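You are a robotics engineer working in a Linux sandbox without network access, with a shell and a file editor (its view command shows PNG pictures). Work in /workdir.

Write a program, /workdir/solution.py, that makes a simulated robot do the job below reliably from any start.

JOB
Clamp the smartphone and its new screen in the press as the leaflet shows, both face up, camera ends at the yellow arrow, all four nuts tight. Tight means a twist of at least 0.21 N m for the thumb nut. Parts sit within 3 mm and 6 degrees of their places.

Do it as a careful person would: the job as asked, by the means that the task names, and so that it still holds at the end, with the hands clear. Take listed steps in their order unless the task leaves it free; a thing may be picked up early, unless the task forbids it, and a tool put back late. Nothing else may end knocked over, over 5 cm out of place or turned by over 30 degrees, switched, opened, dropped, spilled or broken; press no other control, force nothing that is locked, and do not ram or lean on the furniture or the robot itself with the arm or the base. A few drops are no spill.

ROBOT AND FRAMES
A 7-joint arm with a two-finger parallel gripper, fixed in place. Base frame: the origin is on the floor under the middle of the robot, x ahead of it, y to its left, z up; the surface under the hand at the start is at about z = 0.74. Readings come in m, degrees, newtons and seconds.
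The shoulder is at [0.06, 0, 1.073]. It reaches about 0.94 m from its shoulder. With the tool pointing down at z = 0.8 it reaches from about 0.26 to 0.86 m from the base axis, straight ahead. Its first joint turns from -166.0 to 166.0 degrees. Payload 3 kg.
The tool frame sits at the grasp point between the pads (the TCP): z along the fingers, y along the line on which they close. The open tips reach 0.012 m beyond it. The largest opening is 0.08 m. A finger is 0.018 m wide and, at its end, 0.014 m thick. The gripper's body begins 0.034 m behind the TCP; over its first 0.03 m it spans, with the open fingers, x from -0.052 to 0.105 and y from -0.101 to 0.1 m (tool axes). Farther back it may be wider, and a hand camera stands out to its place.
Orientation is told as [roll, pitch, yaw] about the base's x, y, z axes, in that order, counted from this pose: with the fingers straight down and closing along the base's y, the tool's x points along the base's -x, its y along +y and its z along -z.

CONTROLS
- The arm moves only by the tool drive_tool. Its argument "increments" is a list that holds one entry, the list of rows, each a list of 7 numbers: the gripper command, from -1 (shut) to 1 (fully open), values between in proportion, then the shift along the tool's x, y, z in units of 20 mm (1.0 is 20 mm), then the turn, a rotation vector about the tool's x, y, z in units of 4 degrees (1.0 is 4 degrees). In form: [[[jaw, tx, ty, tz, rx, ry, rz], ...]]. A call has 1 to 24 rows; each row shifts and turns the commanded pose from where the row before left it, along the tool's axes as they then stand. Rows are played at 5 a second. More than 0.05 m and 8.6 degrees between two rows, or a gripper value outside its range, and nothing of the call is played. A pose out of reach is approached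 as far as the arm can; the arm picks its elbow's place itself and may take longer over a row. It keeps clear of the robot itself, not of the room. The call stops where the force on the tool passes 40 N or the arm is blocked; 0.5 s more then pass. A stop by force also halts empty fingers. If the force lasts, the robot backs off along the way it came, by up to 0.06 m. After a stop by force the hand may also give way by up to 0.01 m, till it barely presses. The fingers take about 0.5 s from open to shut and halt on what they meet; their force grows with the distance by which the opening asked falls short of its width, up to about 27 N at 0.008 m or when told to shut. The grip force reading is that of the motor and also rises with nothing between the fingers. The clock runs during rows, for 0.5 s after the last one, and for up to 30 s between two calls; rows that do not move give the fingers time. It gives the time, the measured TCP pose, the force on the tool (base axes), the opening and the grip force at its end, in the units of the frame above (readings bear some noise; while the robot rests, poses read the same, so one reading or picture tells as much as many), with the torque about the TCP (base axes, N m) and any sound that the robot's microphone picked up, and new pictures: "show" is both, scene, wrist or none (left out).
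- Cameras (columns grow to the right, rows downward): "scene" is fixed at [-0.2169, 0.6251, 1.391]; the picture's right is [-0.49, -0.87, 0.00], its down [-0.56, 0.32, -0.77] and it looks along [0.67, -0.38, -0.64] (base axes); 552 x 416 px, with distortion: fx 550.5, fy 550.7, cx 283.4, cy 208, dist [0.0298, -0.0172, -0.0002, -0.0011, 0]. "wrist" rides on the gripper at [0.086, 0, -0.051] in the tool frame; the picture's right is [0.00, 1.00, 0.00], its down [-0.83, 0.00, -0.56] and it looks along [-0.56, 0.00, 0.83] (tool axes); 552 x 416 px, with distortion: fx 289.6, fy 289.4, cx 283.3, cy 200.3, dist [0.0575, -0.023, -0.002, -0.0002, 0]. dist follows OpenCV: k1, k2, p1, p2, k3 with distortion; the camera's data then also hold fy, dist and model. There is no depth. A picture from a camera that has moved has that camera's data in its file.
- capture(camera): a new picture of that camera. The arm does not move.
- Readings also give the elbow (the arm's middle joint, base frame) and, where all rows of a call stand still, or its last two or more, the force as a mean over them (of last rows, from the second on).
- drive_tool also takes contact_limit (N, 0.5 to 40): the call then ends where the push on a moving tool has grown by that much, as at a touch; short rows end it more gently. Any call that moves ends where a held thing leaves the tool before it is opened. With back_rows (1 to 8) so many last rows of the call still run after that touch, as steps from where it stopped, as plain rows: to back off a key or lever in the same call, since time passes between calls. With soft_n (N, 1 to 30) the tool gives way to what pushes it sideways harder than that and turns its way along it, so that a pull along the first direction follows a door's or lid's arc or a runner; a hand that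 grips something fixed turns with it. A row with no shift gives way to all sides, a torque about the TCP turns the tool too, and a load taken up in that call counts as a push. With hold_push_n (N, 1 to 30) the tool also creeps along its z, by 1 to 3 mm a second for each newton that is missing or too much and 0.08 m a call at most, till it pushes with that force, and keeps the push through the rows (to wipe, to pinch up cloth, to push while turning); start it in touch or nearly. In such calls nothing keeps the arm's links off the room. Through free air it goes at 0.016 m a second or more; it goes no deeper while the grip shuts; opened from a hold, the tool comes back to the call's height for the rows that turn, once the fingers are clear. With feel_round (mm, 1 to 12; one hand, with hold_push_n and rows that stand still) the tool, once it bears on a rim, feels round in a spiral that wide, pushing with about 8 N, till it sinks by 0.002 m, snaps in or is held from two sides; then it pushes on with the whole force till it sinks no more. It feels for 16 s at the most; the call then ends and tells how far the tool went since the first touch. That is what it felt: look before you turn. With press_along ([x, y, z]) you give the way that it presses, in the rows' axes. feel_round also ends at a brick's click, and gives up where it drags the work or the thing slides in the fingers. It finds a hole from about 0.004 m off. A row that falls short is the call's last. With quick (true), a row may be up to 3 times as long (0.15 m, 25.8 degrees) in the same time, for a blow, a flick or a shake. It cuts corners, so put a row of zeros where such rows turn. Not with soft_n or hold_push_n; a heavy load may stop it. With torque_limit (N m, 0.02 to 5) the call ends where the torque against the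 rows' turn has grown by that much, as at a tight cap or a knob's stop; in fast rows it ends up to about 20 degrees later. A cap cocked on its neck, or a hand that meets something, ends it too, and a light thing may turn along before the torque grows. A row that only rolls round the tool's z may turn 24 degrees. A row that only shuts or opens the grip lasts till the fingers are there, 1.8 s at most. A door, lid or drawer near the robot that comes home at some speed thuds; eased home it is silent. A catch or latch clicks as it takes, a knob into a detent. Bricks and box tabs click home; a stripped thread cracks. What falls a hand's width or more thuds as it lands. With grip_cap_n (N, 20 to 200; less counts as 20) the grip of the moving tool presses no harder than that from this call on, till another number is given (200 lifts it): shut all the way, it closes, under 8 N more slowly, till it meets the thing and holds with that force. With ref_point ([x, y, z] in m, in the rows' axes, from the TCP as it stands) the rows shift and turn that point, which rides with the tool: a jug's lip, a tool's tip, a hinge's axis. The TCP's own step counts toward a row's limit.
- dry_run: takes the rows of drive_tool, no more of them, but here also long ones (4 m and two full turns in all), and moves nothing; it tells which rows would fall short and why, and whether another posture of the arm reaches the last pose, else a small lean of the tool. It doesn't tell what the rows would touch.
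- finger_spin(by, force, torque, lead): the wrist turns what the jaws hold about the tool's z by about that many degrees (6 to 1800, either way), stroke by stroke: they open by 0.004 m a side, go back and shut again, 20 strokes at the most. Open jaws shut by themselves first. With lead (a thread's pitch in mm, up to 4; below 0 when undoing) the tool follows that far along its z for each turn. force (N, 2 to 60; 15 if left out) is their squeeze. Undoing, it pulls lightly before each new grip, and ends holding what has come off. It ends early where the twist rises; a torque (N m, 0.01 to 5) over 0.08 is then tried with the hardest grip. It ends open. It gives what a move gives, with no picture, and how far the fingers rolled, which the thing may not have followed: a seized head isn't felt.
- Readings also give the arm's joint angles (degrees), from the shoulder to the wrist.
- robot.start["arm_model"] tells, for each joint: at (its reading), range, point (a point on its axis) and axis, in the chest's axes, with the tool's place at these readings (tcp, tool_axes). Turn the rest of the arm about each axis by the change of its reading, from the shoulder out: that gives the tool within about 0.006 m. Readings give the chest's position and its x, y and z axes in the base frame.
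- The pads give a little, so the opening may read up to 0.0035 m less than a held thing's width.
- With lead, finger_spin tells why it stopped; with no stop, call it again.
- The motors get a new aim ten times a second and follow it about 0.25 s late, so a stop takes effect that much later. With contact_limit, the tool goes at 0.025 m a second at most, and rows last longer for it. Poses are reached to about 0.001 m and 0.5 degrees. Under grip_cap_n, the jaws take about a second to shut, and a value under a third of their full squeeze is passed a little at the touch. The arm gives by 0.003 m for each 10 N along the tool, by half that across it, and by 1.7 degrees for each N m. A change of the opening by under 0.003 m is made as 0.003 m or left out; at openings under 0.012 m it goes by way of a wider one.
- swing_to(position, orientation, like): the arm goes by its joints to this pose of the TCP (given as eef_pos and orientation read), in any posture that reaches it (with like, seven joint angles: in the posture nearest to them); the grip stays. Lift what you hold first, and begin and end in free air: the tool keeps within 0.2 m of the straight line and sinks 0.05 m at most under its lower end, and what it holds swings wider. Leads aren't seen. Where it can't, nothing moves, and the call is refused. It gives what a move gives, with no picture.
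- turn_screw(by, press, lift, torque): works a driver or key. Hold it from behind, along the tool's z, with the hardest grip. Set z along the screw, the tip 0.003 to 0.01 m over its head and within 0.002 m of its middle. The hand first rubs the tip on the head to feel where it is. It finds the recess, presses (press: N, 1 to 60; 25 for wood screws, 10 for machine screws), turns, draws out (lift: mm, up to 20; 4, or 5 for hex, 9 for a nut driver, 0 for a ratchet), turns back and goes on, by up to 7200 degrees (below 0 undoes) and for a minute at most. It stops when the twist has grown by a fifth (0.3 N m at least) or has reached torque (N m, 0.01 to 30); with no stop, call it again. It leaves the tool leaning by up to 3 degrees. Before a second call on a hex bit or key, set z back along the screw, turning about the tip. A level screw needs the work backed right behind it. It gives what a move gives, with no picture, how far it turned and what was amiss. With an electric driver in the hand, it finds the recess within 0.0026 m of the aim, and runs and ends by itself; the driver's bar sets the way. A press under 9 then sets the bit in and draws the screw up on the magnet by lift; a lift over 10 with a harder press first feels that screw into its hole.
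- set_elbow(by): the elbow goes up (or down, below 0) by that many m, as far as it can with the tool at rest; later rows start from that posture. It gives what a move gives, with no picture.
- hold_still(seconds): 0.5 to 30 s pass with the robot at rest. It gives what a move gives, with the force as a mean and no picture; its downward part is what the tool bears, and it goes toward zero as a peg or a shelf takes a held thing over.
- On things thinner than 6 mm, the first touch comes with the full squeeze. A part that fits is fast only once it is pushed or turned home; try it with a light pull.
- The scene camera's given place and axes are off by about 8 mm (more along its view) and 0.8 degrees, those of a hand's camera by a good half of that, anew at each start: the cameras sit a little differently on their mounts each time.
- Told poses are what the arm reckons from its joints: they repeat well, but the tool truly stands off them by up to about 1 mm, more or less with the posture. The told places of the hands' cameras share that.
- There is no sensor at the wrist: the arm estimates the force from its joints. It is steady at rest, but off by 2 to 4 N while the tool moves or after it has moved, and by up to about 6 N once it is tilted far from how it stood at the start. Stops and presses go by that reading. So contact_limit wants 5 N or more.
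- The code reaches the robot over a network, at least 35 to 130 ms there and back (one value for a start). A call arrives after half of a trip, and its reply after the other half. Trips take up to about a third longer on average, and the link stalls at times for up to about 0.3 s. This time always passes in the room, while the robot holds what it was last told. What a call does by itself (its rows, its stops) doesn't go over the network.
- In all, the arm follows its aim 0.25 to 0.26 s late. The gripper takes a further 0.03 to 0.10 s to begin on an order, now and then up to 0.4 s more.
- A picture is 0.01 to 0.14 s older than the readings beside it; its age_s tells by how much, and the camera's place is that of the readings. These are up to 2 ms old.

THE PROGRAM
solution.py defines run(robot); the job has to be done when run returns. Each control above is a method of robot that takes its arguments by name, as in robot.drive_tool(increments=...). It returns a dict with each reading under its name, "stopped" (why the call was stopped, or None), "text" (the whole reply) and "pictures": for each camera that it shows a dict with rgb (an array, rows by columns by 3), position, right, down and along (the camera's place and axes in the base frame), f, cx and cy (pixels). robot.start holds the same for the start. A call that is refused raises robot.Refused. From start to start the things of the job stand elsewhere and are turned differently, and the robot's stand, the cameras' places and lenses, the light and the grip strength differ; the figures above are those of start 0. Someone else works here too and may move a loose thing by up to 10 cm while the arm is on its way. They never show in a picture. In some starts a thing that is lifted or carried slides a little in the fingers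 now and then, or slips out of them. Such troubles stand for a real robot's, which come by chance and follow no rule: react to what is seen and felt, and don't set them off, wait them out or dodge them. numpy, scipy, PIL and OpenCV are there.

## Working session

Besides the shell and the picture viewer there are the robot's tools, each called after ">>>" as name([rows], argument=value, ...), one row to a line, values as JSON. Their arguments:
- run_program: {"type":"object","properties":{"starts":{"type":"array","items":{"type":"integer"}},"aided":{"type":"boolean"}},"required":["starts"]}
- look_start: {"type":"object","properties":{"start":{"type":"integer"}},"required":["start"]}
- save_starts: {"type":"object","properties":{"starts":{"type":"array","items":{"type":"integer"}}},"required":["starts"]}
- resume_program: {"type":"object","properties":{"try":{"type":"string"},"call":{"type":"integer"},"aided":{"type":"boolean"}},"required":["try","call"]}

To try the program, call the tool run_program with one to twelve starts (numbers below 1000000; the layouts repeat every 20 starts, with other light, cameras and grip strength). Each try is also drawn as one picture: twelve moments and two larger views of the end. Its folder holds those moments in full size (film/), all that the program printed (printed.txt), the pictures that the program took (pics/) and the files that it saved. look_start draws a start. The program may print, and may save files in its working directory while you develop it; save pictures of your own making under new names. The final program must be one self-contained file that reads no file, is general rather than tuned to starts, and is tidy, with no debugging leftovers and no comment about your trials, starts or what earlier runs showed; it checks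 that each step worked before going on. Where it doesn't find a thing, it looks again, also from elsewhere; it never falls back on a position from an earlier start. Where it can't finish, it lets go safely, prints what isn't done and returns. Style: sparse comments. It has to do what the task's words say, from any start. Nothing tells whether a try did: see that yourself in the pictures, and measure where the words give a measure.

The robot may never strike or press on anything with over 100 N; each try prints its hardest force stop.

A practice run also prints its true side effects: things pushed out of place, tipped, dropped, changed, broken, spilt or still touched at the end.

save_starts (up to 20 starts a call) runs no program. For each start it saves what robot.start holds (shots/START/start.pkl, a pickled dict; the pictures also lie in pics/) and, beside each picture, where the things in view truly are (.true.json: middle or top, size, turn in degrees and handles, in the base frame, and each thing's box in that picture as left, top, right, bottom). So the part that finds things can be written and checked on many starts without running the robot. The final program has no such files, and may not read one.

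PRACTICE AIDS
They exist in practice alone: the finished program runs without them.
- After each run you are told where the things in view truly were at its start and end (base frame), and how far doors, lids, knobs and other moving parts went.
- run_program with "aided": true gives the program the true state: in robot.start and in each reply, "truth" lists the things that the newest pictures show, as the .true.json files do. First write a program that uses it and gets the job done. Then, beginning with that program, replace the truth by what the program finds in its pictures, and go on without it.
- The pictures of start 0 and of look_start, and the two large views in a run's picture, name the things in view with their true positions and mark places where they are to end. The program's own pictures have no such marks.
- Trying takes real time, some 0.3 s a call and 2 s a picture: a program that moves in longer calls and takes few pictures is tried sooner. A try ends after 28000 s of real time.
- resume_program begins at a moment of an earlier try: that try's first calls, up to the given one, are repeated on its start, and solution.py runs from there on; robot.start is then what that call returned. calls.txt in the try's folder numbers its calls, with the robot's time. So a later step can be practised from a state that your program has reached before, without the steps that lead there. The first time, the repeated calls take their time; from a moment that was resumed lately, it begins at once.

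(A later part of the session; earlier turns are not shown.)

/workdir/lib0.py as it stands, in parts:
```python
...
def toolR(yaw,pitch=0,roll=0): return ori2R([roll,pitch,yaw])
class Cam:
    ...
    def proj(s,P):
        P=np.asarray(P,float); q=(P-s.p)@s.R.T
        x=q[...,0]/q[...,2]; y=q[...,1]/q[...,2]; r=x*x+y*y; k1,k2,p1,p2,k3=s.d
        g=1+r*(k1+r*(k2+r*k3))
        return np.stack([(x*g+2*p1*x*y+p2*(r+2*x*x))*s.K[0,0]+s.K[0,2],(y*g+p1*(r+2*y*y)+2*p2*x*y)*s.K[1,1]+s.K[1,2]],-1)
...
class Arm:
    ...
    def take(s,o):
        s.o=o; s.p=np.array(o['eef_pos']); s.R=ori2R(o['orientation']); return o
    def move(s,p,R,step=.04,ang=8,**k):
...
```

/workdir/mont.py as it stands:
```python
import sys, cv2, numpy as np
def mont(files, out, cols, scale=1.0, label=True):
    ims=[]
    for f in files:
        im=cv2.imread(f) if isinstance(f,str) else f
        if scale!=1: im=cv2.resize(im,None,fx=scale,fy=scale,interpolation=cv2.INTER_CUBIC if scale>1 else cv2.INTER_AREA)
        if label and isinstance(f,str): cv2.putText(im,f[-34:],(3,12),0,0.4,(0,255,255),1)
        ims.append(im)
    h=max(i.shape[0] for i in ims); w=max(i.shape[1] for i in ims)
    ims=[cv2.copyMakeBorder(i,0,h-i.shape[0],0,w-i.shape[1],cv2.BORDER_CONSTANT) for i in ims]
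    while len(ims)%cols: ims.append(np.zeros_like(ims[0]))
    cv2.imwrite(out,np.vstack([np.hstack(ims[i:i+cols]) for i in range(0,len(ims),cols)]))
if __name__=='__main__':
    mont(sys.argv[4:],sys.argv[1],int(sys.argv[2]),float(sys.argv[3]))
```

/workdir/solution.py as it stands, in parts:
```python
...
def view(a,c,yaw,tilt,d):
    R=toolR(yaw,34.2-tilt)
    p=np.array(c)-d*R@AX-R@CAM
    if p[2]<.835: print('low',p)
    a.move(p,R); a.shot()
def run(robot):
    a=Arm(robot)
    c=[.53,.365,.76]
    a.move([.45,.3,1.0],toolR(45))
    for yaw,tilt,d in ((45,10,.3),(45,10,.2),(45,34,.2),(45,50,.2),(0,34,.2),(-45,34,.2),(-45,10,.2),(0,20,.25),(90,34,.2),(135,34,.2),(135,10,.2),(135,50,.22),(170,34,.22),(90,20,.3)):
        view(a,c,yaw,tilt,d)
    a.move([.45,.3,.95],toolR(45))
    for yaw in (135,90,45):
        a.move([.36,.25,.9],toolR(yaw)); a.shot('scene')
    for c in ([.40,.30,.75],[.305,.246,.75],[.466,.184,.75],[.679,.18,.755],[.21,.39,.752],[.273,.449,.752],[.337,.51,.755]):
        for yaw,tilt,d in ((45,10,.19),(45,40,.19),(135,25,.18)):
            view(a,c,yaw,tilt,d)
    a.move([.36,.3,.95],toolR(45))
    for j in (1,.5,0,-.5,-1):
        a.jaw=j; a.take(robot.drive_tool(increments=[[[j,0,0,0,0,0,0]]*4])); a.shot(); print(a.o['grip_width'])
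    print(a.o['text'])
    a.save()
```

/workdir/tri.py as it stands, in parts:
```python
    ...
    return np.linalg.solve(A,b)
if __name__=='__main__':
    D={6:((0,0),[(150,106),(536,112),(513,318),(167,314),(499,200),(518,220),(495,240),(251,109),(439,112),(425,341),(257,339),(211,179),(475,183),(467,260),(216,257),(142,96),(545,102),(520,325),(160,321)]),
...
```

View /workdir/v/a.png

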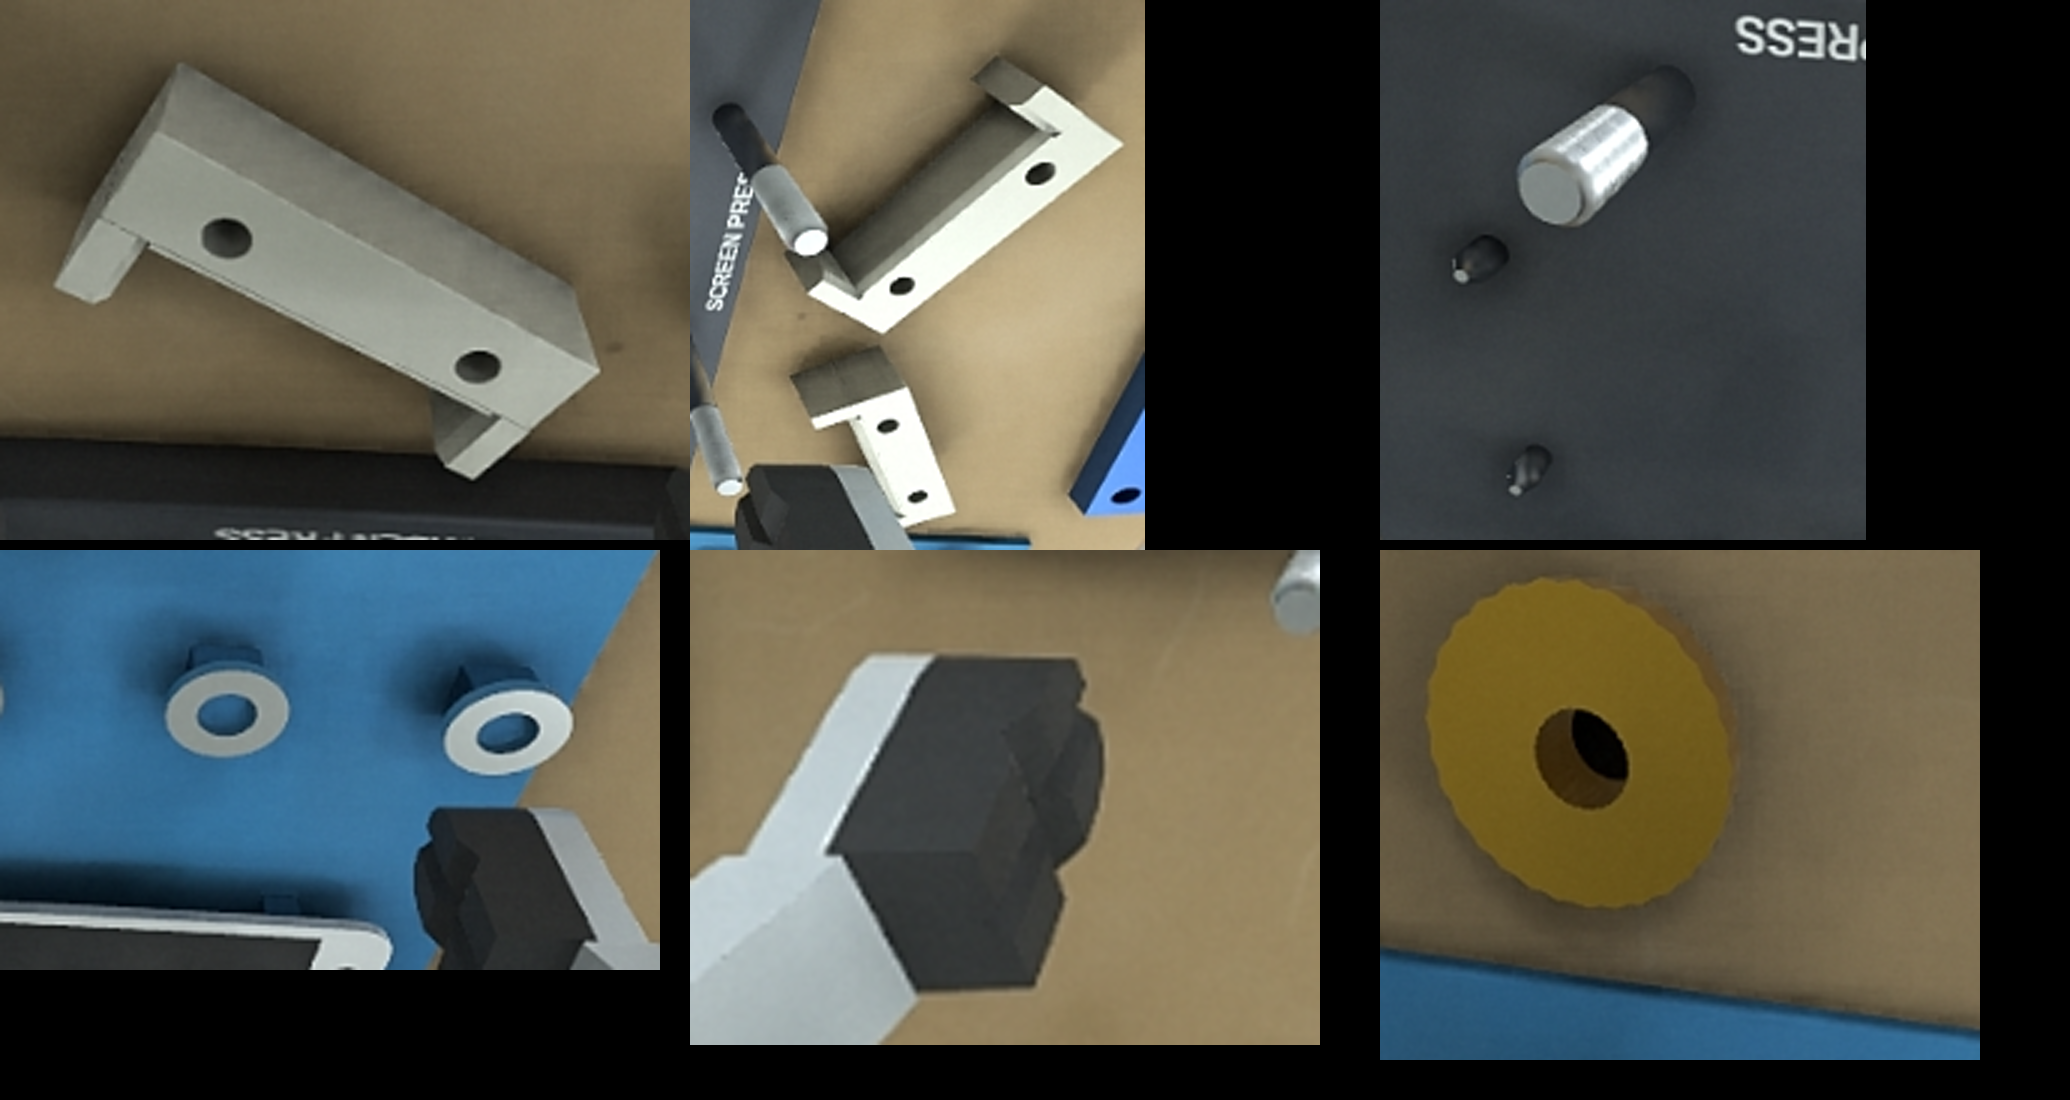

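```bash
mkdir -p /workdir/src; cd /workdir; cat > src/a_geom.py <<'E'
"""Assembles the screen press: fences, red pad, phone, screen, green pad, block, bars, washers, nuts."""
import cv2
import numpy as np
from scipy.optimize import least_squares
from scipy.spatial.transform import Rotation

MM = 1e-3
UP = np.array([0.0, 0.0, 1.0])


# ---------------------------------------------------------------- poses (4 x 4, metres)

def pose(xyz=(0, 0, 0), yaw=0.0, rot=None):
    T = np.eye(4)
    T[:3, :3] = Rotation.from_euler("z", yaw, degrees=True).as_matrix() if rot is None else rot
    T[:3, 3] = xyz
    return T


def spin(rotvec):
    return Rotation.from_rotvec(rotvec).as_matrix()


def inv(T):
    return pose(-T[:3, :3].T @ T[:3, 3], rot=T[:3, :3].T)


def apply(T, points):
    return np.asarray(points, float) @ T[:3, :3].T + T[:3, 3]


def shifted(T, by):
    return pose(T[:3, 3] + by, rot=T[:3, :3])


def nudged(T, step):
    """T shifted by step[:3] and turned about its own origin by step[3:], both in base axes."""
    return pose(T[:3, 3] + step[:3], rot=spin(step[3:]) @ T[:3, :3])


def offset(T, ref):
    """The step that nudges ref onto T."""
    return np.r_[T[:3, 3] - ref[:3, 3], Rotation.from_matrix(T[:3, :3] @ ref[:3, :3].T).as_rotvec()]


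def yaw_of(T):
    return np.degrees(np.arctan2(T[1, 0] - T[0, 1], T[0, 0] + T[1, 1]))


def tilt_of(T):
    return np.degrees(np.arccos(min(1.0, abs(T[2, 2]))))


def wrap(angle, period=360.0):
    return (angle + period / 2) % period - period / 2


def norm(v):
    return np.linalg.norm(v, axis=-1)


def sigmas(xy, z, tilt, yaw):
    """Spread of a pose, from mm and degrees."""
    return np.r_[np.array([xy, xy, z]) * MM, np.radians([tilt, tilt, yaw])]


DOWN = pose(rot=np.diag([-1.0, 1.0, -1.0]))


def tool_pose(xyz, yaw, pitch=0.0):
    return pose(xyz, rot=Rotation.from_euler("yz", [pitch, yaw], degrees=True).as_matrix()) @ DOWN


def tool_yaw(T):
    return yaw_of(T @ DOWN)


def read_pose(reading):
    rot = Rotation.from_euler("xyz", reading["orientation"], degrees=True).as_matrix()
    return pose(reading["eef_pos"], rot=rot) @ DOWN

E
cat > dev.py <<'E'
import sys,os,glob,pickle,json
_src=''.join(open(f).read() for f in sorted(glob.glob('/workdir/src/[a-y]_*.py')))
exec(compile(_src,'SRC','exec'))
from mont import mont
np.set_printoptions(precision=3,suppress=True,linewidth=170)
E
cat > ba.py <<'E'
# landmark bundle adjustment on the press: sub-pixel blobs
from tri import *
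S=[(Cam(p),o) for p,o in pickle.load(open('runs/004_start0/shots.pkl','rb'))]
S=[s for s in S if s[0].K[0,0]<400]
T=np.array([0.5176,0.3558,.74]); Rz=Rot.from_euler('z',-44.95,degrees=True).as_matrix()
W=lambda p:np.asarray(p)*1e-3@Rz.T+T
x0=np.array([-0.0002,-0.0009,0.0005,0.002,-0.0032,0.0092])
base=[(c.p.copy(),c.R.copy()) for c,o in S]
def setx(x):
    for (c,o),(p,R) in zip(S,base): c.p=p+R.T@x[:3]; c.R=Rot.from_rotvec(x[3:6]).as_matrix()@R
setx(x0)
def ortho(c,ctr,yaw,w,h,res):
    R=Rot.from_euler('z',yaw,degrees=True).as_matrix()
    xs=(np.arange(int(w/res))+.5)*res-w/2; ys=h/2-(np.arange(int(h/res))+.5)*res
    X,Y=np.meshgrid(xs,ys); P=np.stack([X,Y,0*X],-1)*1e-3@R.T+ctr
    uv=c.proj(P).astype(np.float32); im=cv2.remap(np.ascontiguousarray(c.rgb[...,::-1]),uv[...,0],uv[...,1],cv2.INTER_CUBIC)
    for v in range(-int(w/20)*10,int(w/2)+1,10):
        x=int((v+w/2)/res); cv2.line(im,(x,0),(x,8),(0,255,255)); cv2.putText(im,str(v),(x-8,20),0,.35,(0,255,255))
    for v in range(-int(h/20)*10,int(h/2)+1,10):
        y=int((h/2-v)/res); cv2.line(im,(0,y),(8,y),(0,255,255)); cv2.putText(im,str(v),(10,y+4),0,.35,(0,255,255))
    return im
if __name__=='__main__':
    from mont import mont
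    mont([ortho(S[29][0],[.273,.449,.753],-46,140,80,.2),ortho(S[32][0],[.337,.51,.758],-46,140,80,.2),ortho(S[14][0],[.441,.267,.76],-166+90,140,80,.2),ortho(S[17][0],[.305,.246,.75],-38,140,80,.2),ortho(S[23][0],[.679,.18,.759],-50,140,80,.2),ortho(S[1][0],W([-70,-30,17]),-44.95,140,80,.2)],'v/a.png',2)
E
python3 ba.py
```

```text
(no output)
```

View /workdir/v/a.png

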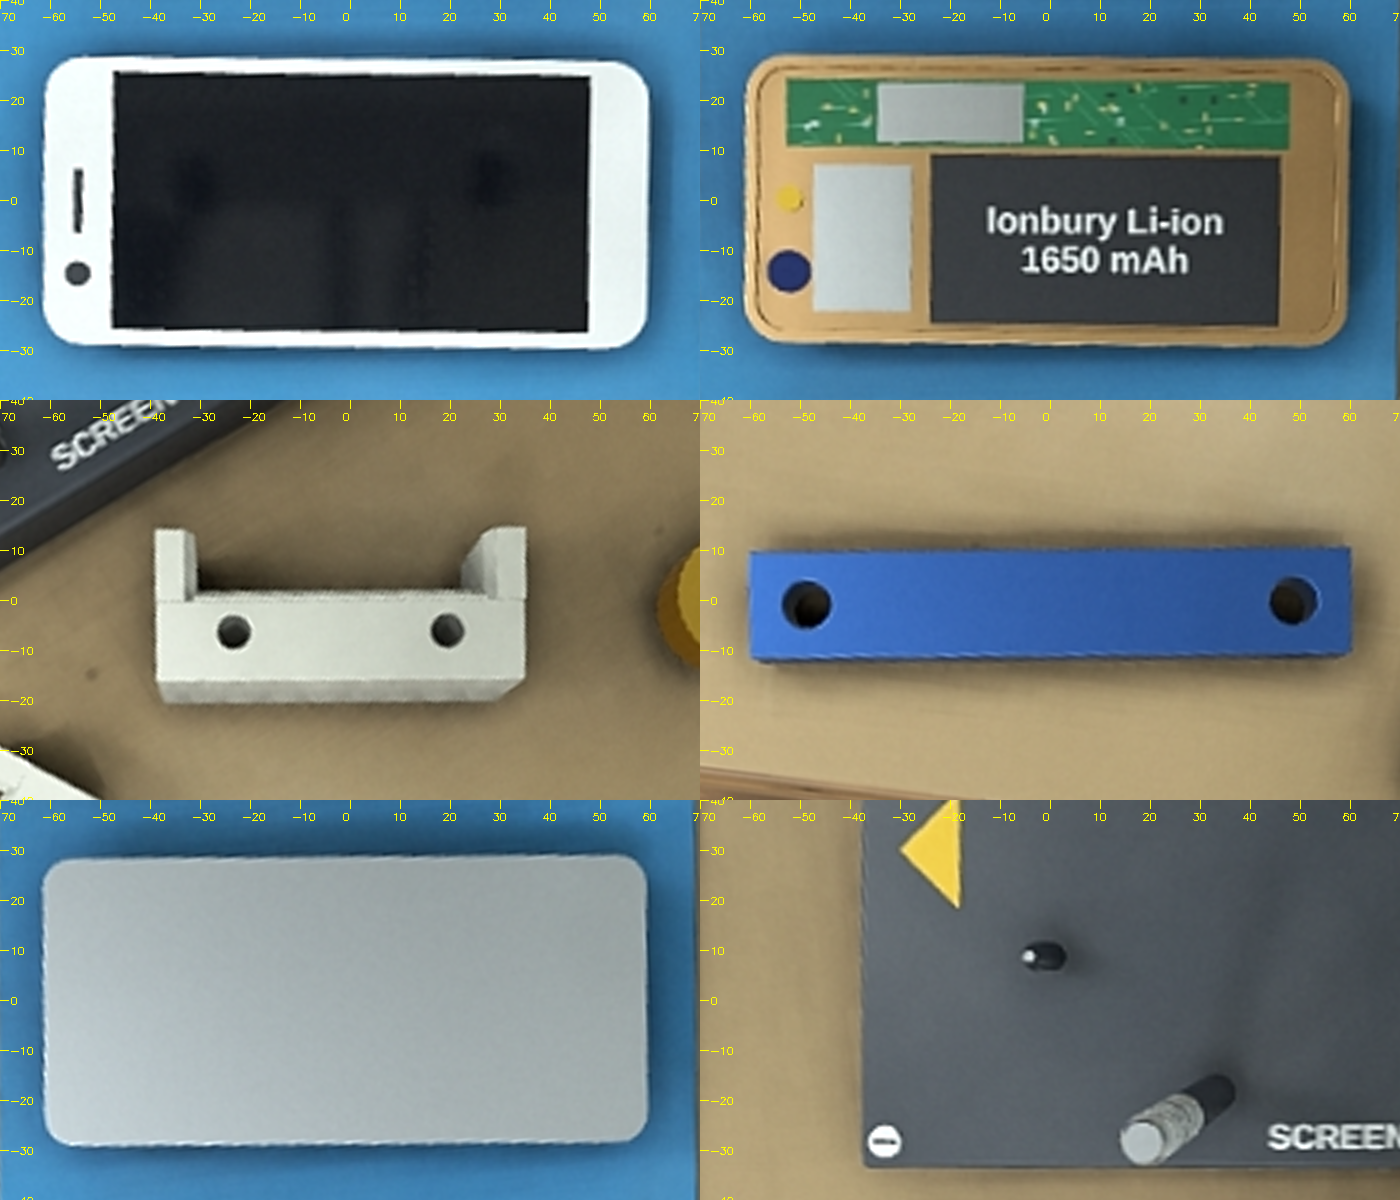

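```bash
cd /workdir; cat > src/b_models.py <<'E'

# ---------------------------------------------------------------- shapes of the parts (mm, origin in the underside)

def circle(x, y, r, n=16):
    a = np.arange(n) * 2 * np.pi / n
    r = r / np.cos(np.pi / n)
    return np.c_[x + r * np.cos(a), y + r * np.sin(a)]


def rect(x0, x1, y0, y1, r=0.0):
    if not r:
        return np.array([[x0, y0], [x1, y0], [x1, y1], [x0, y1]], float)
    corners = [(x1 - r, y1 - r), (x0 + r, y1 - r), (x0 + r, y0 + r), (x1 - r, y0 + r)]
    return np.array([(x + r * np.cos(a), y + r * np.sin(a)) for k, (x, y) in enumerate(corners)
                     for a in np.radians(90 * k + np.linspace(0, 90, 5))])


class Shape:
    """Points along a part's edges, the boxes that it fills and patches of its top with their paint."""

    def __init__(self, height, outline, period):
        self.height, self.outline, self.period = height * MM, outline * MM, period
        self.radius = norm(self.outline).max()
        self.edges = np.zeros((0, 14))
        self.boxes, self.patches = [], {}

    def edge(self, polygon, z, step=3.0, bright=0, kind="top"):
        """An anticlockwise outline; bright is +1 or -1 where its inside is known to be lighter or darker."""
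        for a, b in zip(polygon, np.roll(polygon, -1, 0)):
            length = norm(b - a)
            along = np.r_[(b - a) / length, 0]
            out = np.cross(along, UP)
            n = max(1, round(length / step))
            face = out if kind == "foot" else UP
            for t in (np.arange(n) + 0.5) / n:
                row = np.r_[np.r_[a + t * (b - a), z] * MM, along, out, face, bright, kind == "top"]
                self.edges = np.vstack([self.edges, row])
        return self

    def box(self, x0, x1, y0, y1, z0, z1):
        self.boxes.append(np.array([[x0, y0, z0], [x1, y1, z1]]) * MM)
        return self

    def patch(self, paint, *rects):
        points = [(x, y, self.height / MM) for x0, x1, y0, y1 in rects
                  for x in np.linspace(x0, x1, 5) for y in np.linspace(y0, y1, 4)]
        self.patches[paint] = np.array(points) * MM
        return self

E
cat > src/c_vision.py <<'E'

# ---------------------------------------------------------------- seeing

class View:
    """One picture with its camera; mount is the correction of the told camera pose, in camera axes."""

    def __init__(self, picture, mount=np.eye(4), tool=None, opening=0.08):
        u, _, vt = np.linalg.svd(np.array([picture["right"], picture["down"], picture["along"]], float).T)
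        self.told = pose(picture["position"], rot=u @ vt)
        self.focal = np.array([picture["f"], picture.get("fy", picture["f"])])
        self.centre = np.array([picture["cx"], picture["cy"]])
        self.dist = np.array(picture.get("dist", np.zeros(5)), float)
        self.rgb = cv2.GaussianBlur(np.asarray(picture["rgb"], np.float32), (0, 0), 0.5)
        self.size = np.array(self.rgb.shape[1::-1])
        self.tool, self.opening = tool, opening
        self.blockers = [] if tool is None else [(tool, box) for box in finger_boxes(opening)]
        self.remount(mount)

    def remount(self, mount):
        self.camera = self.told @ mount
        self.eye = self.camera[:3, 3]

    def project(self, points):
        q = (points - self.eye) @ self.camera[:3, :3]
        depth = np.maximum(q[..., 2], 1e-3)
        x, y = np.clip(q[..., 0] / depth, -1.5, 1.5), np.clip(q[..., 1] / depth, -1.2, 1.2)
        k1, k2, p1, p2, k3 = self.dist
        r = x * x + y * y
        g = 1 + r * (k1 + r * (k2 + r * k3))
        return np.stack([x * g + 2 * p1 * x * y + p2 * (r + 2 * x * x),
                         y * g + p1 * (r + 2 * y * y) + 2 * p2 * x * y], -1) * self.focal + self.centre

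    def on_level(self, pixel, z):
        K = np.array([[self.focal[0], 0, self.centre[0]], [0, self.focal[1], self.centre[1]], [0, 0, 1]])
        xy = cv2.undistortPoints(np.array(pixel, float).reshape(1, 1, 2), K, self.dist).ravel()
        ray = self.camera[:3, :3] @ np.r_[xy, 1]
        return self.eye + ray * (z - self.eye[2]) / ray[2]

    def sample(self, pixels, image=None):
        image = self.rgb if image is None else image
        grid = pixels.reshape(-1, pixels.shape[-2], 2).astype(np.float32)
        values = cv2.remap(image, grid, None, cv2.INTER_LINEAR, borderMode=cv2.BORDER_REPLICATE)
        return values.reshape(pixels.shape[:-1] + image.shape[2:])

    def shows(self, points, blockers=(), margin=3):
        """Which points lie in the picture with nothing in front of them."""
        pixels = self.project(points)
        seen = ((pixels > margin) & (pixels < self.size - 1 - margin)).all(-1)
        for T, box in [*self.blockers, *blockers]:
            start = (self.eye - T[:3, 3]) @ T[:3, :3]
            ray = (points - self.eye) @ T[:3, :3] + 1e-12
            a, b = (box[0] - start) / ray, (box[1] - start) / ray
            enter, leave = np.minimum(a, b).max(-1), np.maximum(a, b).min(-1)
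            seen &= ~((enter < leave) & (enter < 0.995) & (leave > 0))
        return seen


def finger_boxes(opening):
    half = opening / 2 / MM
    boxes = []
    for y0, y1, z0, z1, x in ((-1, 15, -10, 13.5, 10.5), (4, 22, -22, -6, 12), (8, 30, -45, -18, 13)):
        for side in (1, -1):
            ys = sorted([side * (half + y0), side * (half + y1)])
            boxes.append(np.array([[-x, ys[0], z0], [x, ys[1], z1]]) * MM)
    return boxes


def solids(shape, T, grow=0.0):
    return [(T, box + [[-grow], [grow]]) for box in shape.boxes]


class EdgeMatch:
    """The visible edge points of a shape in one view, and the picture's edges across each of them."""

    def __init__(self, view, shape, T, reach, blockers=()):
        e = shape.edges
        points = apply(T, e[:, :3])
        towards = view.eye - points
        facing = (e[:, 9:12] @ T[:3, :3].T * towards).sum(1) / norm(towards)
        self.index = np.flatnonzero((facing > 0.12) & view.shows(points, [*solids(shape, T, -0.3 * MM), *blockers]))
        self.view, e, points = view, e[self.index], points[self.index]
        self.local, self.pixels = e[:, :3], view.project(points)
        along = view.project(points + e[:, 3:6] @ T[:3, :3].T * MM) - self.pixels
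        along /= norm(along)[:, None]
        out = view.project(points + e[:, 6:9] @ T[:3, :3].T * MM) - self.pixels
        self.normal = along[:, ::-1] * [1, -1]
        self.normal *= np.sign((self.normal * out).sum(1))[:, None]
        self.found, self.strength = np.zeros((len(e), 1)), np.zeros((len(e), 1))
        if not len(e):
            return
        s = np.arange(-reach - 1, reach + 1.01, 0.5)
        line = self.pixels[:, None] + self.normal[:, None] * s[:, None]
        profile = sum(view.sample(line + t * along[:, None]) for t in (-1, 0, 1)) / 3
        drop = (profile[:, :-2] - profile[:, 2:]) / (profile[:, 1:-1].mean(-1, keepdims=True) + 50)
        g = np.where(e[:, 12:13] == 0, norm(drop) / np.sqrt(3), np.maximum(drop.mean(-1) * e[:, 12:13], 0))
        before, here, after = g[:, :-2], g[:, 1:-1], g[:, 2:]
        peak = (here > before) & (here >= after)
        # A sharpened picture rings beside each strong edge.
        peak &= here > 0.3 * cv2.dilate(g, np.ones((1, 11)))[:, 1:-1]
        self.found = s[2:-2] + 0.25 * (before - after) / np.minimum(before - 2 * here + after, -1e-6) * peak
        self.strength = peak * np.clip((here - 0.012) / 0.05, 0, 1)

    def moved(self, points):
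        return ((self.view.project(points) - self.pixels) * self.normal).sum(-1)

    def nearest(self, points, width):
        """For each point, how far off the likeliest edge lies (pixels), and its weight."""
        gaps = self.found - self.moved(points)[:, None]
        weights = self.strength * np.exp(-0.5 * (gaps / width) ** 2)
        rows, best = np.arange(len(gaps)), weights.argmax(1)
        return gaps[rows, best], weights[rows, best]

    def slopes(self, T):
        base = self.moved(apply(T, self.local))
        return np.stack([self.moved(apply(nudged(T, d * 1e-5), self.local)) - base for d in np.eye(6)], 1) / 1e-5

E
cat > dims.py <<'E'
from dev import *
def press(d):
    s=Shape(0,rect(-d['px'],d['px'],-d['py'],d['py']),360)
    s.box(-111,111,-65,65,-14,0)
    s.edge(rect(-d['px'],d['px'],-d['py'],d['py']),d['pz'],6.01)
    s.edge(np.array([[d['a0'],0],[d['a1'],-d['ay']],[d['a1'],d['ay']]]),0,2.1,1)
    for i in (1,-1):
        for j in (1,-1):
            s.edge(circle(i*d['sx'],j*d['sy'],d['sr'],10),d['sz'],9,1)
            s.edge(circle(i*d['tx'],j*d['ty'],d['tr'],10),d['tz'],9,0)
            s.edge(circle(i*d['nx'],j*d['ny'],d['nr'],6),d['nz'],9,1)
            s.box(i*38-5,i*38+5,j*50-5,j*50+5,0,54)
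    return s
def bar(d):
    s=Shape(10,rect(-11,11,-62,62),180).box(-11,11,-62,62,0,10)
    s.edge(rect(-d['x'],d['x'],-d['y'],d['y']),10,3.05).edge(rect(-d['x'],d['x'],-d['y'],d['y']),10-d['h'],5.1,kind='foot')
    for j in (1,-1): s.edge(circle(0,j*d['hy'],d['hr'],12),10,9,-1)
    return s
def fence(d):
    a,b,c,y,e=d['x0'],d['x1'],d['x2'],d['y'],d['e']
    o=np.array([[a,-y],[c,-y],[c,-e],[b,-e],[b,e],[c,e],[c,y],[a,y]])
    s=Shape(20,o,360).box(-10,8,-38,38,0,17).box(-10,22,30.5,38,0,17).box(-10,22,-38,-30.5,0,17).box(-10,6,-38,38,0,20)
    s.edge(o,20,2.62)
    s.edge(rect(a,c,-y,y),20-d['h'],5.1,kind='foot')
    for j in (1,-1): s.edge(circle(0,j*d['hy'],d['hr'],12),20,9,-1)
    return s
def flat(d):
    o=rect(-d['x'],d['x'],-d['y'],d['y'],d['r'])
    return Shape(0,o,180).box(-59,59,-27,27,-8,0).edge(o,0,4.1)
def screen(d):
    s=flat(d); s.edge(rect(-d['gx'],d['gx'],-d['gy'],d['gy']),0,4.2,-1); s.edge(circle(d['cx'],d['cy'],d['cr'],8),0,9,-1); return s
def phone(d):
    s=flat(d); s.edge(rect(d['b0'],d['b1'],d['b2'],d['b3']),0,4.1,-1); s.edge(circle(d['cx'],d['cy'],d['cr'],8),0,9,-1); s.edge(rect(d['p0'],d['p1'],d['p2'],d['p3']),0,4.1,-1); return s
def ring(d):
    return Shape(0,circle(0,0,d['r']),0).edge(circle(0,0,d['r'],24),0,9).edge(circle(0,0,d['h'],12),0,9,-1)
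OB={'press':(press,dict(px=110.5,py=64.5,pz=-.5,a0=-102.5,a1=-90.5,ay=12,sx=105.5,sy=59.7,sr=3.2,sz=0.01,tx=38,ty=50,tr=3.2,tz=54.5,nx=71.5,ny=22,nr=1,nz=10.5),pose([.5176,.3558,.7555],-44.95)),
 'bar':(bar,dict(x=11,y=62,h=10,hy=50,hr=5),pose([.305,.246,.74],52)),
 'fence':(fence,dict(x0=-10,x1=6,x2=21,y=38,e=32.5,h=20,hy=22,hr=3.5),pose([.441,.267,.74],14+0)@pose([-.0055,0,0])),
 'block':(flat,dict(x=62,y=29.5,r=7),pose([.679,.18,.759],-49.6)),
 'screen':(screen,dict(x=62,y=29.5,r=9,gx=49,gy=26,cx=-55.5,cy=-14.7,cr=2.4),pose([.273,.449,.753],-46.4)),
 'phone':(phone,dict(x=62,y=29.5,r=9,b0=-24,b1=47.7,b2=-25,b3=9.7,cx=-53.3,cy=-14.7,cr=4.4,p0=-53.5,p1=49.7,p2=11,p3=24.7),pose([.337,.51,.758],-46.4)),
 'nut':(ring,dict(r=14,h=4),pose([.466,.184,.754])),
 'washer':(ring,dict(r=8.75,h=4.4),pose([.199,.408,.753]))}
if __name__=='__main__':
    V=[View(p,tool=read_pose(o),opening=o['grip_width']) for p,o in pickle.load(open('runs/004_start0/shots.pkl','rb')) if p['f']<400][:35]
    names=list(OB); dims={n:dict(OB[n][1]) for n in names}; T={n:OB[n][2] for n in names}
    m=np.array([-0.0002,-0.0009,-0.004,-0.002,0.0032,-0.0092]); ve=np.zeros((len(V),6))
    use={'press':range(14),'fence':[0,7,11,14,15,16],'bar':[17,18,19,14,15],'nut':[20,21,22],'block':[23,24,25],'washer':[26,27,28],'screen':[29,30,31,26,28,32],'phone':[32,33,34,29,30,31]}
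    def setv(m,ve):
        for v,e in zip(V,ve): v.remount(nudged(np.eye(4),m+e))
    from scipy.sparse import lil_matrix
    for it,(reach,width) in enumerate([(7,4),(6,3),(5,2),(4,1.5),(3,1),(3,.7),(3,.6),(3,.6),(3,.5)]):
        setv(m,ve); sh={n:OB[n][0](dims[n]) for n in names}
        M=[(n,k,EdgeMatch(V[k],sh[n],T[n],reach)) for n in names for k in use[n]]
        G=[e.nearest(apply(T[n],e.local),width) for n,k,e in M]
        keys=[(n,k) for n in names for k in dims[n]]
        nx=6+6*len(V)+4*len(names)+len(keys)
        r=np.concatenate([g*np.sqrt(w) for g,w in G]); J=np.zeros((len(r),nx)); o=0
        dP={}
        for n,k in keys:
            d=dict(dims[n]); d[k]+=1e-4; dP[n,k]=(OB[n][0](d).edges[:,:3]-sh[n].edges[:,:3])/1e-4
        for (n,k,e),(g,w) in zip(M,G):
            sl=slice(o,o+len(g)); o+=len(g); w=np.sqrt(w)[:,None]; P=apply(T[n],e.local); b=e.moved(P)
            c=[]
            for d in np.eye(6)*1e-6:
                V[k].remount(nudged(np.eye(4),m+ve[k]+d)); c.append((e.moved(P)-b)/1e-6)
            V[k].remount(nudged(np.eye(4),m+ve[k])); c=np.array(c).T*w
            J[sl,:6]=c; J[sl,6+6*k:12+6*k]=c
            i=6+6*len(V)+4*names.index(n); J[sl,i:i+4]=e.slopes(T[n])[:,[0,1,2,5]]*w
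            for q,key in enumerate(keys):
                if key[0]==n: J[sl,nx-len(keys)+q]=(e.moved(apply(T[n],e.local+dP[key][e.index]*1e-3))-b)/1e-3*w[:,0]
        sg=np.r_[[.005]*3,[.01]*3,np.tile([.0003]*3+[.001]*3,len(V)),np.tile([.01,.01,.01,.1],len(names)),[(.15 if it<3 else 1) for _ in keys]]
        cur=np.r_[m,ve.ravel(),np.zeros(4*len(names)),[dims[n][k]-OB[n][1][k] for n,k in keys]]
        H=J.T@J/.4**2+np.diag(sg**-2.); x=np.linalg.solve(H,J.T@r/.4**2-cur/sg**2)
        m=m+x[:6]; ve=ve+x[6:6+6*len(V)].reshape(-1,6)
        for i,n in enumerate(names):
            s=x[6+6*len(V)+4*i:][:4]; T[n]=nudged(T[n],np.r_[s[:3],0,0,s[3]])
        for q,(n,k) in enumerate(keys): dims[n][k]+=x[nx-len(keys)+q]
        print(it,m*1000,np.sqrt((r**2).mean()))
    print('view err',ve.std(0)*1000)
    for n in names: print(n,T[n][:3,3]*1000,round(yaw_of(T[n]),2),{k:round(float(v),2) for k,v in dims[n].items()},np.mean(np.concatenate([w for (nn,k,e),(g,w) in zip(M,G) if nn==n])).round(2))
    ims=[]
    for k in (1,3,9,14,17,21):
        im=cv2.resize(V[k].rgb[...,::-1].astype(np.uint8),None,fx=1.2,fy=1.2,interpolation=cv2.INTER_CUBIC)
        for (n,kk,e),(g,w) in zip(M,G):
            if kk==k:
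                for p,ww in zip(e.pixels,w): cv2.circle(im,tuple(np.round(((p+.5)*1.2-.5)*16).astype(int)),12,(0,255,0) if ww>.3 else (0,0,255),-1,cv2.LINE_AA,4)
        ims.append(im)
    mont(ims,'v/a.png',3)
E
time python3 dims.py
```

```text
0 [ -0.203  -0.349  -4.656   0.666   3.737 -10.319] 1.1972820346046207
1 [ -0.199  -0.086  -4.663   1.828   3.951 -10.405] 0.5286827886856676
2 [-0.168 -0.044 -4.648  2.016  3.937 -9.926] 0.4174259626225766
3 [-0.111 -0.065 -5.381  2.446  3.97  -9.679] 0.37594816628737177
4 [-0.077 -0.127 -5.393  2.146  3.834 -9.672] 0.3229553880787193
5 [-0.049 -0.214 -5.412  1.707  3.752 -9.665] 0.27275405870593494
6 [-0.048 -0.267 -5.349  1.441  3.79  -9.454] 0.24051477806269145
7 [-0.05  -0.275 -5.314  1.374  3.806 -9.248] 0.22615831047421117
8 [-0.056 -0.292 -5.297  1.3    3.828 -9.238] 0.20307611298083347
view err [0.153 0.143 0.262 0.479 0.503 0.294]
press [516.894 355.372 757.023] -44.99 {'px': 111.68, 'py': 65.67, 'pz': -1.27, 'a0': -103.24, 'a1': -90.76, 'ay': 12.59, 'sx': 106.0, 'sy': 60.0, 'sr': 3.33, 'sz': 0.52, 'tx': 37.98, 'ty': 49.93, 'tr': 3.52, 'tz': 55.19, 'nx': 72.0, 'ny': 22.01, 'nr': 1.12, 'nz': 11.62} 0.83
bar [304.323 245.846 740.427] 52.5 {'x': 10.87, 'y': 61.87, 'h': 9.23, 'hy': 50.06, 'hr': 4.76} 0.9
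fence [434.923 266.249 740.62 ] 14.37 {'x0': -10.03, 'x1': 7.44, 'x2': 21.38, 'y': 38.15, 'e': 32.06, 'h': 19.43, 'hy': 21.98, 'hr': 3.1} 0.85
block [678.163 181.171 759.341] -49.6 {'x': 62.2, 'y': 29.67, 'r': 6.08} 0.95
screen [271.824 449.139 753.334] -46.44 {'x': 62.33, 'y': 29.76, 'r': 8.17, 'gx': 49.82, 'gy': 26.27, 'cx': -55.17, 'cy': -15.0, 'cr': 2.25} 0.81
phone [336.425 510.679 757.651] -46.46 {'x': 62.38, 'y': 29.81, 'r': 8.22, 'b0': -23.86, 'b1': 48.19, 'b2': -25.72, 'b3': 9.39, 'cx': -52.9, 'cy': -15.08, 'cr': 4.45, 'p0': -53.64, 'p1': 50.08, 'p2': 10.89, 'p3': 24.72} 0.83
nut [465.418 185.134 754.113] -0.01 {'r': 14.12, 'h': 4.07} 0.94
washer [197.965 407.802 753.207] -0.01 {'r': 9.17, 'h': 4.24} 0.97
real	0m4.615s
user	0m5.429s
sys	0m0.276s
```

View /workdir/v/a.png

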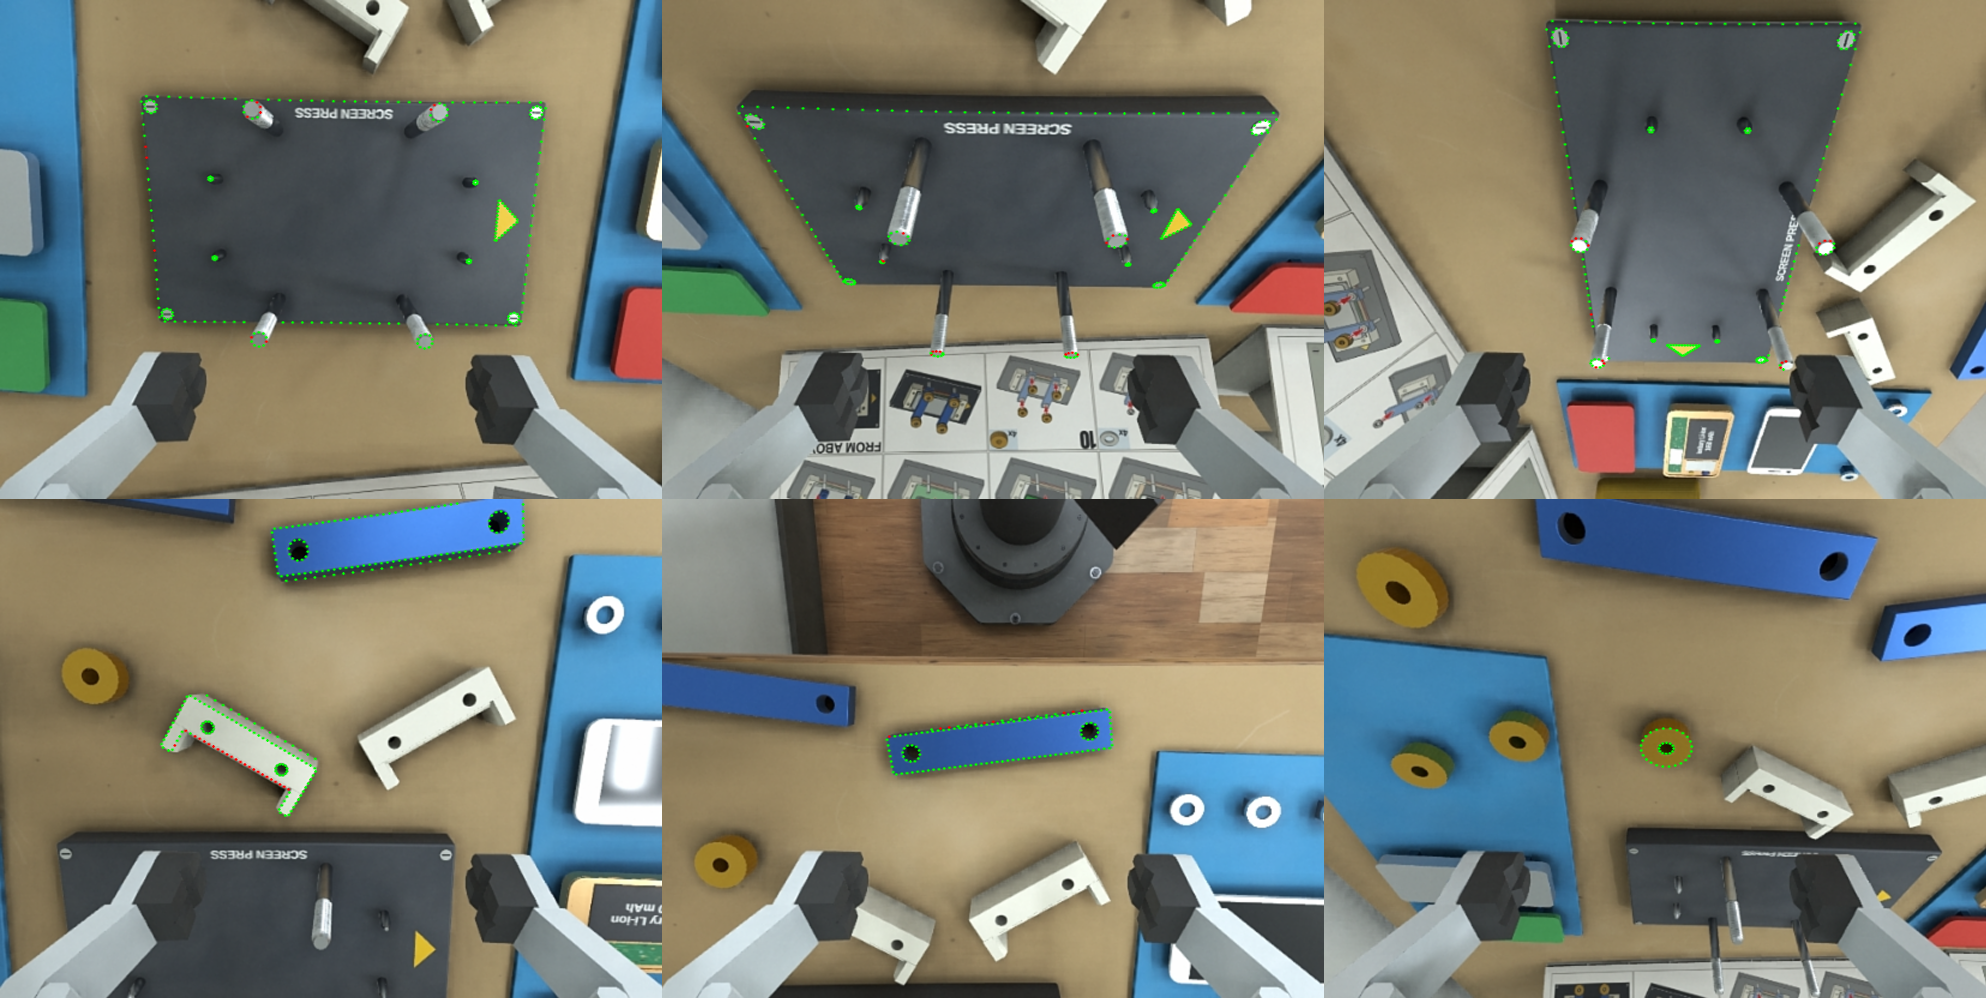

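```bash
cd /workdir; cat lib0.py > solution.py; cat >> solution.py <<'E'
def run(robot):
    a=Arm(robot)
    def rows(r,**k):
        p=a.p.copy();R=a.R.copy(); a.take(robot.drive_tool(increments=[r],**k)); return np.round(np.r_[R.T@(a.p-p)*1000,np.degrees(Rot.from_matrix(R.T@a.R).as_rotvec())],1).tolist()
    Z=[1,0,0,0,0,0,0]
    for P in ([.53,.36,.87],[.4,.3,.82]):
        a.move([.5,.33,.9],toolR(45)); a.move(P,toolR(45)); print('err',np.round((a.p-P)*1000,1),a.o['orientation'])
        print('zero',[rows([Z]) for i in range(3)])
        for d in (.3,.3,.3,-.5,-.5,1,-1): print('x',d,rows([[1,d/20,0,0,0,0,0]]),end='; ')
        print()
        for d in (.3,.3,-.5,1): print('y',d,rows([[1,0,d/20,0,0,0,0]]),end='; ')
        print()
        for d in (.3,-.3): print('rz',d,rows([[1,0,0,0,0,0,d/4]]),end='; ')
        print()
        for d in (5,5,-10): print('z',d,rows([[1,0,0,d/40,0,0,0]]*2),end='; ')
        print('lim',rows([[1,0,0,.25,0,0,0]]*2,contact_limit=6),a.o['wrist_force'])
        for i in range(2): o=robot.capture(camera='wrist'); print(o.get('eef_pos'),a.p,list(o.keys()) if i==0 and P[0]>.5 else '')
    P=[.45,.3,.9]
    for y in (0,-60,-80,-95,-110,-60,0,90,180,210,230,250,270):
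        a.move(P,toolR(y)); print(y,a.o['orientation'][2],np.round(a.o['joint angles']).tolist())
E
```

```text
(no output)
```

>>> run_program(starts=[0], aided=true)

```text
start 0: the program ran to its end; ended at 65 s after 61 calls; force stops 0; side effects: none; picture: runs/005_start0/film.png
truly, at the start (base frame, m): end fence middle [0.357, 0.329, 0.75], turned -104.0 degrees; end fence middle [0.441, 0.267, 0.75], turned -166.0 degrees; red silicone pad middle [0.402, 0.572, 0.753], turned -46.0 degrees; open smartphone middle [0.337, 0.51, 0.754], turned -46.0 degrees; new screen middle [0.273, 0.449, 0.752], turned -46.0 degrees; green foam pad middle [0.747, 0.238, 0.753], turned -50.0 degrees; pressure block middle [0.679, 0.18, 0.755], turned -50.0 degrees; clamp bar middle [0.388, 0.125, 0.745], turned 38.0 degrees; clamp bar middle [0.305, 0.246, 0.745], turned 52.0 degrees; washer middle [0.17, 0.438, 0.752], turned -46.0 degrees; washer middle [0.199, 0.408, 0.752], turned -46.0 degrees; washer middle [0.228, 0.377, 0.752], turned -46.0 degrees; washer middle [0.257, 0.347, 0.752], turned -46.0 degrees; thumb nut middle [0.466, 0.184, 0.747], turned 141.0 degrees; thumb nut middle [0.576, 0.098, 0.751], turned 144.0 degrees; thumb nut middle [0.517, 0.124, 0.751], turned 127.0 degrees
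truly, at the end (base frame, m): end fence middle [0.357, 0.329, 0.75], turned -104.0 degrees; end fence middle [0.441, 0.267, 0.75], turned -166.0 degrees; red silicone pad middle [0.402, 0.572, 0.753], turned -46.0 degrees; open smartphone middle [0.337, 0.51, 0.754], turned -46.0 degrees; new screen middle [0.273, 0.449, 0.752], turned -46.0 degrees; green foam pad middle [0.747, 0.238, 0.753], turned -50.0 degrees; pressure block middle [0.679, 0.18, 0.755], turned -50.0 degrees; clamp bar middle [0.388, 0.125, 0.745], turned 38.0 degrees; clamp bar middle [0.305, 0.246, 0.745], turned 52.0 degrees; washer middle [0.17, 0.438, 0.752], turned -46.0 degrees; washer middle [0.199, 0.408, 0.752], turned -46.0 degrees; washer middle [0.228, 0.377, 0.752], turned -46.0 degrees; washer middle [0.257, 0.347, 0.752], turned -46.0 degrees; thumb nut middle [0.466, 0.184, 0.747], turned 141.0 degrees; thumb nut middle [0.576, 0.098, 0.751], turned 144.0 degrees; thumb nut middle [0.517, 0.124, 0.751], turned 127.0 degrees
]
zero [[0.0, 0.0, 0.0, 0.1, 0.0, 0.0], [-0.1, -0.1, 0.0, 0.0, 0.0, 0.0], [0.1, 0.1, -0.0, 0.0, 0.0, 0.0]]
x 0.3 [0.0, 0.0, 0.0, 0.0, 0.0, 0.0]; x 0.3 [0.0, 0.0, 0.0, 0.0, 0.0, 0.0]; x 0.3 [0.4, -0.1, 0.2, -0.0, -0.1, 0.0]; x -0.5 [-0.1, 0.2, 0.1, 0.0, 0.1, -0.0]; x -0.5 [-0.8, 0.3, -0.3, 0.0, 0.0, 0.0]; x 1 [1.1, -0.4, 0.1, 0.0, 0.0, 0.0]; x -1 [-1.0, 0.3, 0.1, 0.0, 0.0, 0.0]; 
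y 0.3 [-0.0, 0.0, 0.1, 0.0, 0.0, 0.0]; y 0.3 [0.0, -0.0, -0.1, 0.0, 0.0, 0.0]; y -0.5 [-0.1, -0.1, 0.0, 0.0, 0.0, 0.0]; y 1 [0.3, 1.0, -0.0, 0.0, 0.0, 0.0]; 
rz 0.3 [-0.1, 0.1, -0.1, -0.0, 0.0, 0.5]; rz -0.3 [0.1, -0.1, 0.0, 0.0, 0.0, 0.0]; 
z 5 [-0.1, 0.3, 4.9, 0.0, 0.0, 0.0]; z 5 [0.4, -0.2, 5.2, -0.1, 0.0, 0.0]; z -10 [-0.4, 0.1, -10.1, 0.1, -0.0, -0.0]; lim [0.1, 0.1, 10.3, -0.1, 0.0, 0.0] [0.3, 0.4, 0.6]
None [0.5293 0.3614 0.8598] ['stopped', 'text', 'taken', 'truth', 'pictures']
None [0.5293 0.3614 0.8598] 
err [-0.6 -0.5  0.4] [-0.1, 0.0, 45.1]
zero [[-0.2, -0.2, -0.1, -0.1, -0.0, -0.0], [0.0, 0.0, -0.1, 0.0, 0.0, 0.0], [0.0, 0.0, 0.1, 0.0, 0.0, 0.0]]
x 0.3 [0.0, 0.0, 0.0, 0.0, 0.0, 0.0]; x 0.3 [0.0, 0.0, 0.0, 0.0, 0.0, 0.0]; x 0.3 [0.8, 0.2, 0.1, 0.0, 0.0, 0.0]; x -0.5 [-0.9, -0.1, -0.1, 0.0, 0.0, 0.0]; x -0.5 [0.0, 0.0, -0.1, 0.0, 0.0, 0.0]; x 1 [0.9, -0.2, 0.0, 0.0, 0.0, 0.0]; x -1 [-0.6, 0.2, 0.1, 0.0, 0.0, 0.0]; 
y 0.3 [0.0, 0.0, -0.1, 0.0, 0.0, 0.0]; y 0.3 [0.0, 0.0, 0.0, 0.0, 0.0, 0.0]; y -0.5 [0.0, 0.0, 0.0, 0.0, 0.0, 0.0]; y 1 [0.2, 1.1, 0.0, 0.1, 0.0, 0.0]; 
rz 0.3 [0.0, -0.1, 0.0, -0.1, -0.0, -0.0]; rz -0.3 [0.0, 0.0, 0.0, 0.0, 0.0, 0.0]; 
z 5 [-0.8, 0.1, 5.1, 0.0, 0.0, 0.0]; z 5 [0.1, -0.1, 5.0, 0.0, 0.0, 0.0]; z -10 [0.1, 0.1, -9.8, 0.1, 0.0, 0.0]; lim [0.1, 0.1, 10.3, -0.1, -0.0, -0.0] [-0.4, -0.9, 1.8]
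None [0.399  0.3006 0.81  ] 
None [0.399  0.3006 0.81  ] 
0 0.1 [52.0, 7.0, -14.0, 138.0, 3.0, 35.0, 35.0]
-60 -60.2 [55.0, 7.0, -17.0, 139.0, 4.0, 34.0, 95.0]
-80 -79.7 [56.0, 7.0, -18.0, 139.0, 4.0, 34.0, 115.0]
-95 -95.2 [99.0, 14.0, -60.0, 138.0, 20.0, 36.0, 118.0]
-110 -110.1 [114.0, 28.0, -74.0, 136.0, 41.0, 44.0, 119.0]
-60 -59.6 [109.0, 21.0, -70.0, 137.0, 32.0, 40.0, 74.0]
0 0.0 [98.0, 14.0, -59.0, 138.0, 20.0, 36.0, 24.0]
90 89.9 [85.0, 10.0, -46.0, 139.0, 12.0, 35.0, -61.0]
180 179.9 [74.0, 8.0, -36.0, 139.0, 9.0, 35.0, -149.0]
210 -149.9 [70.0, 8.0, -32.0, 139.0, 7.0, 35.0, -178.0]
230 -130.1 [67.0, 8.0, -29.0, 139.0, 6.0, 34.0, -196.0]
250 -109.9 [14.0, 8.0, 24.0, 139.0, -6.0, 35.0, -208.0]
270 -89.8 [-36.0, 23.0, 71.0, 137.0, -34.0, 40.0, -209.0]
```

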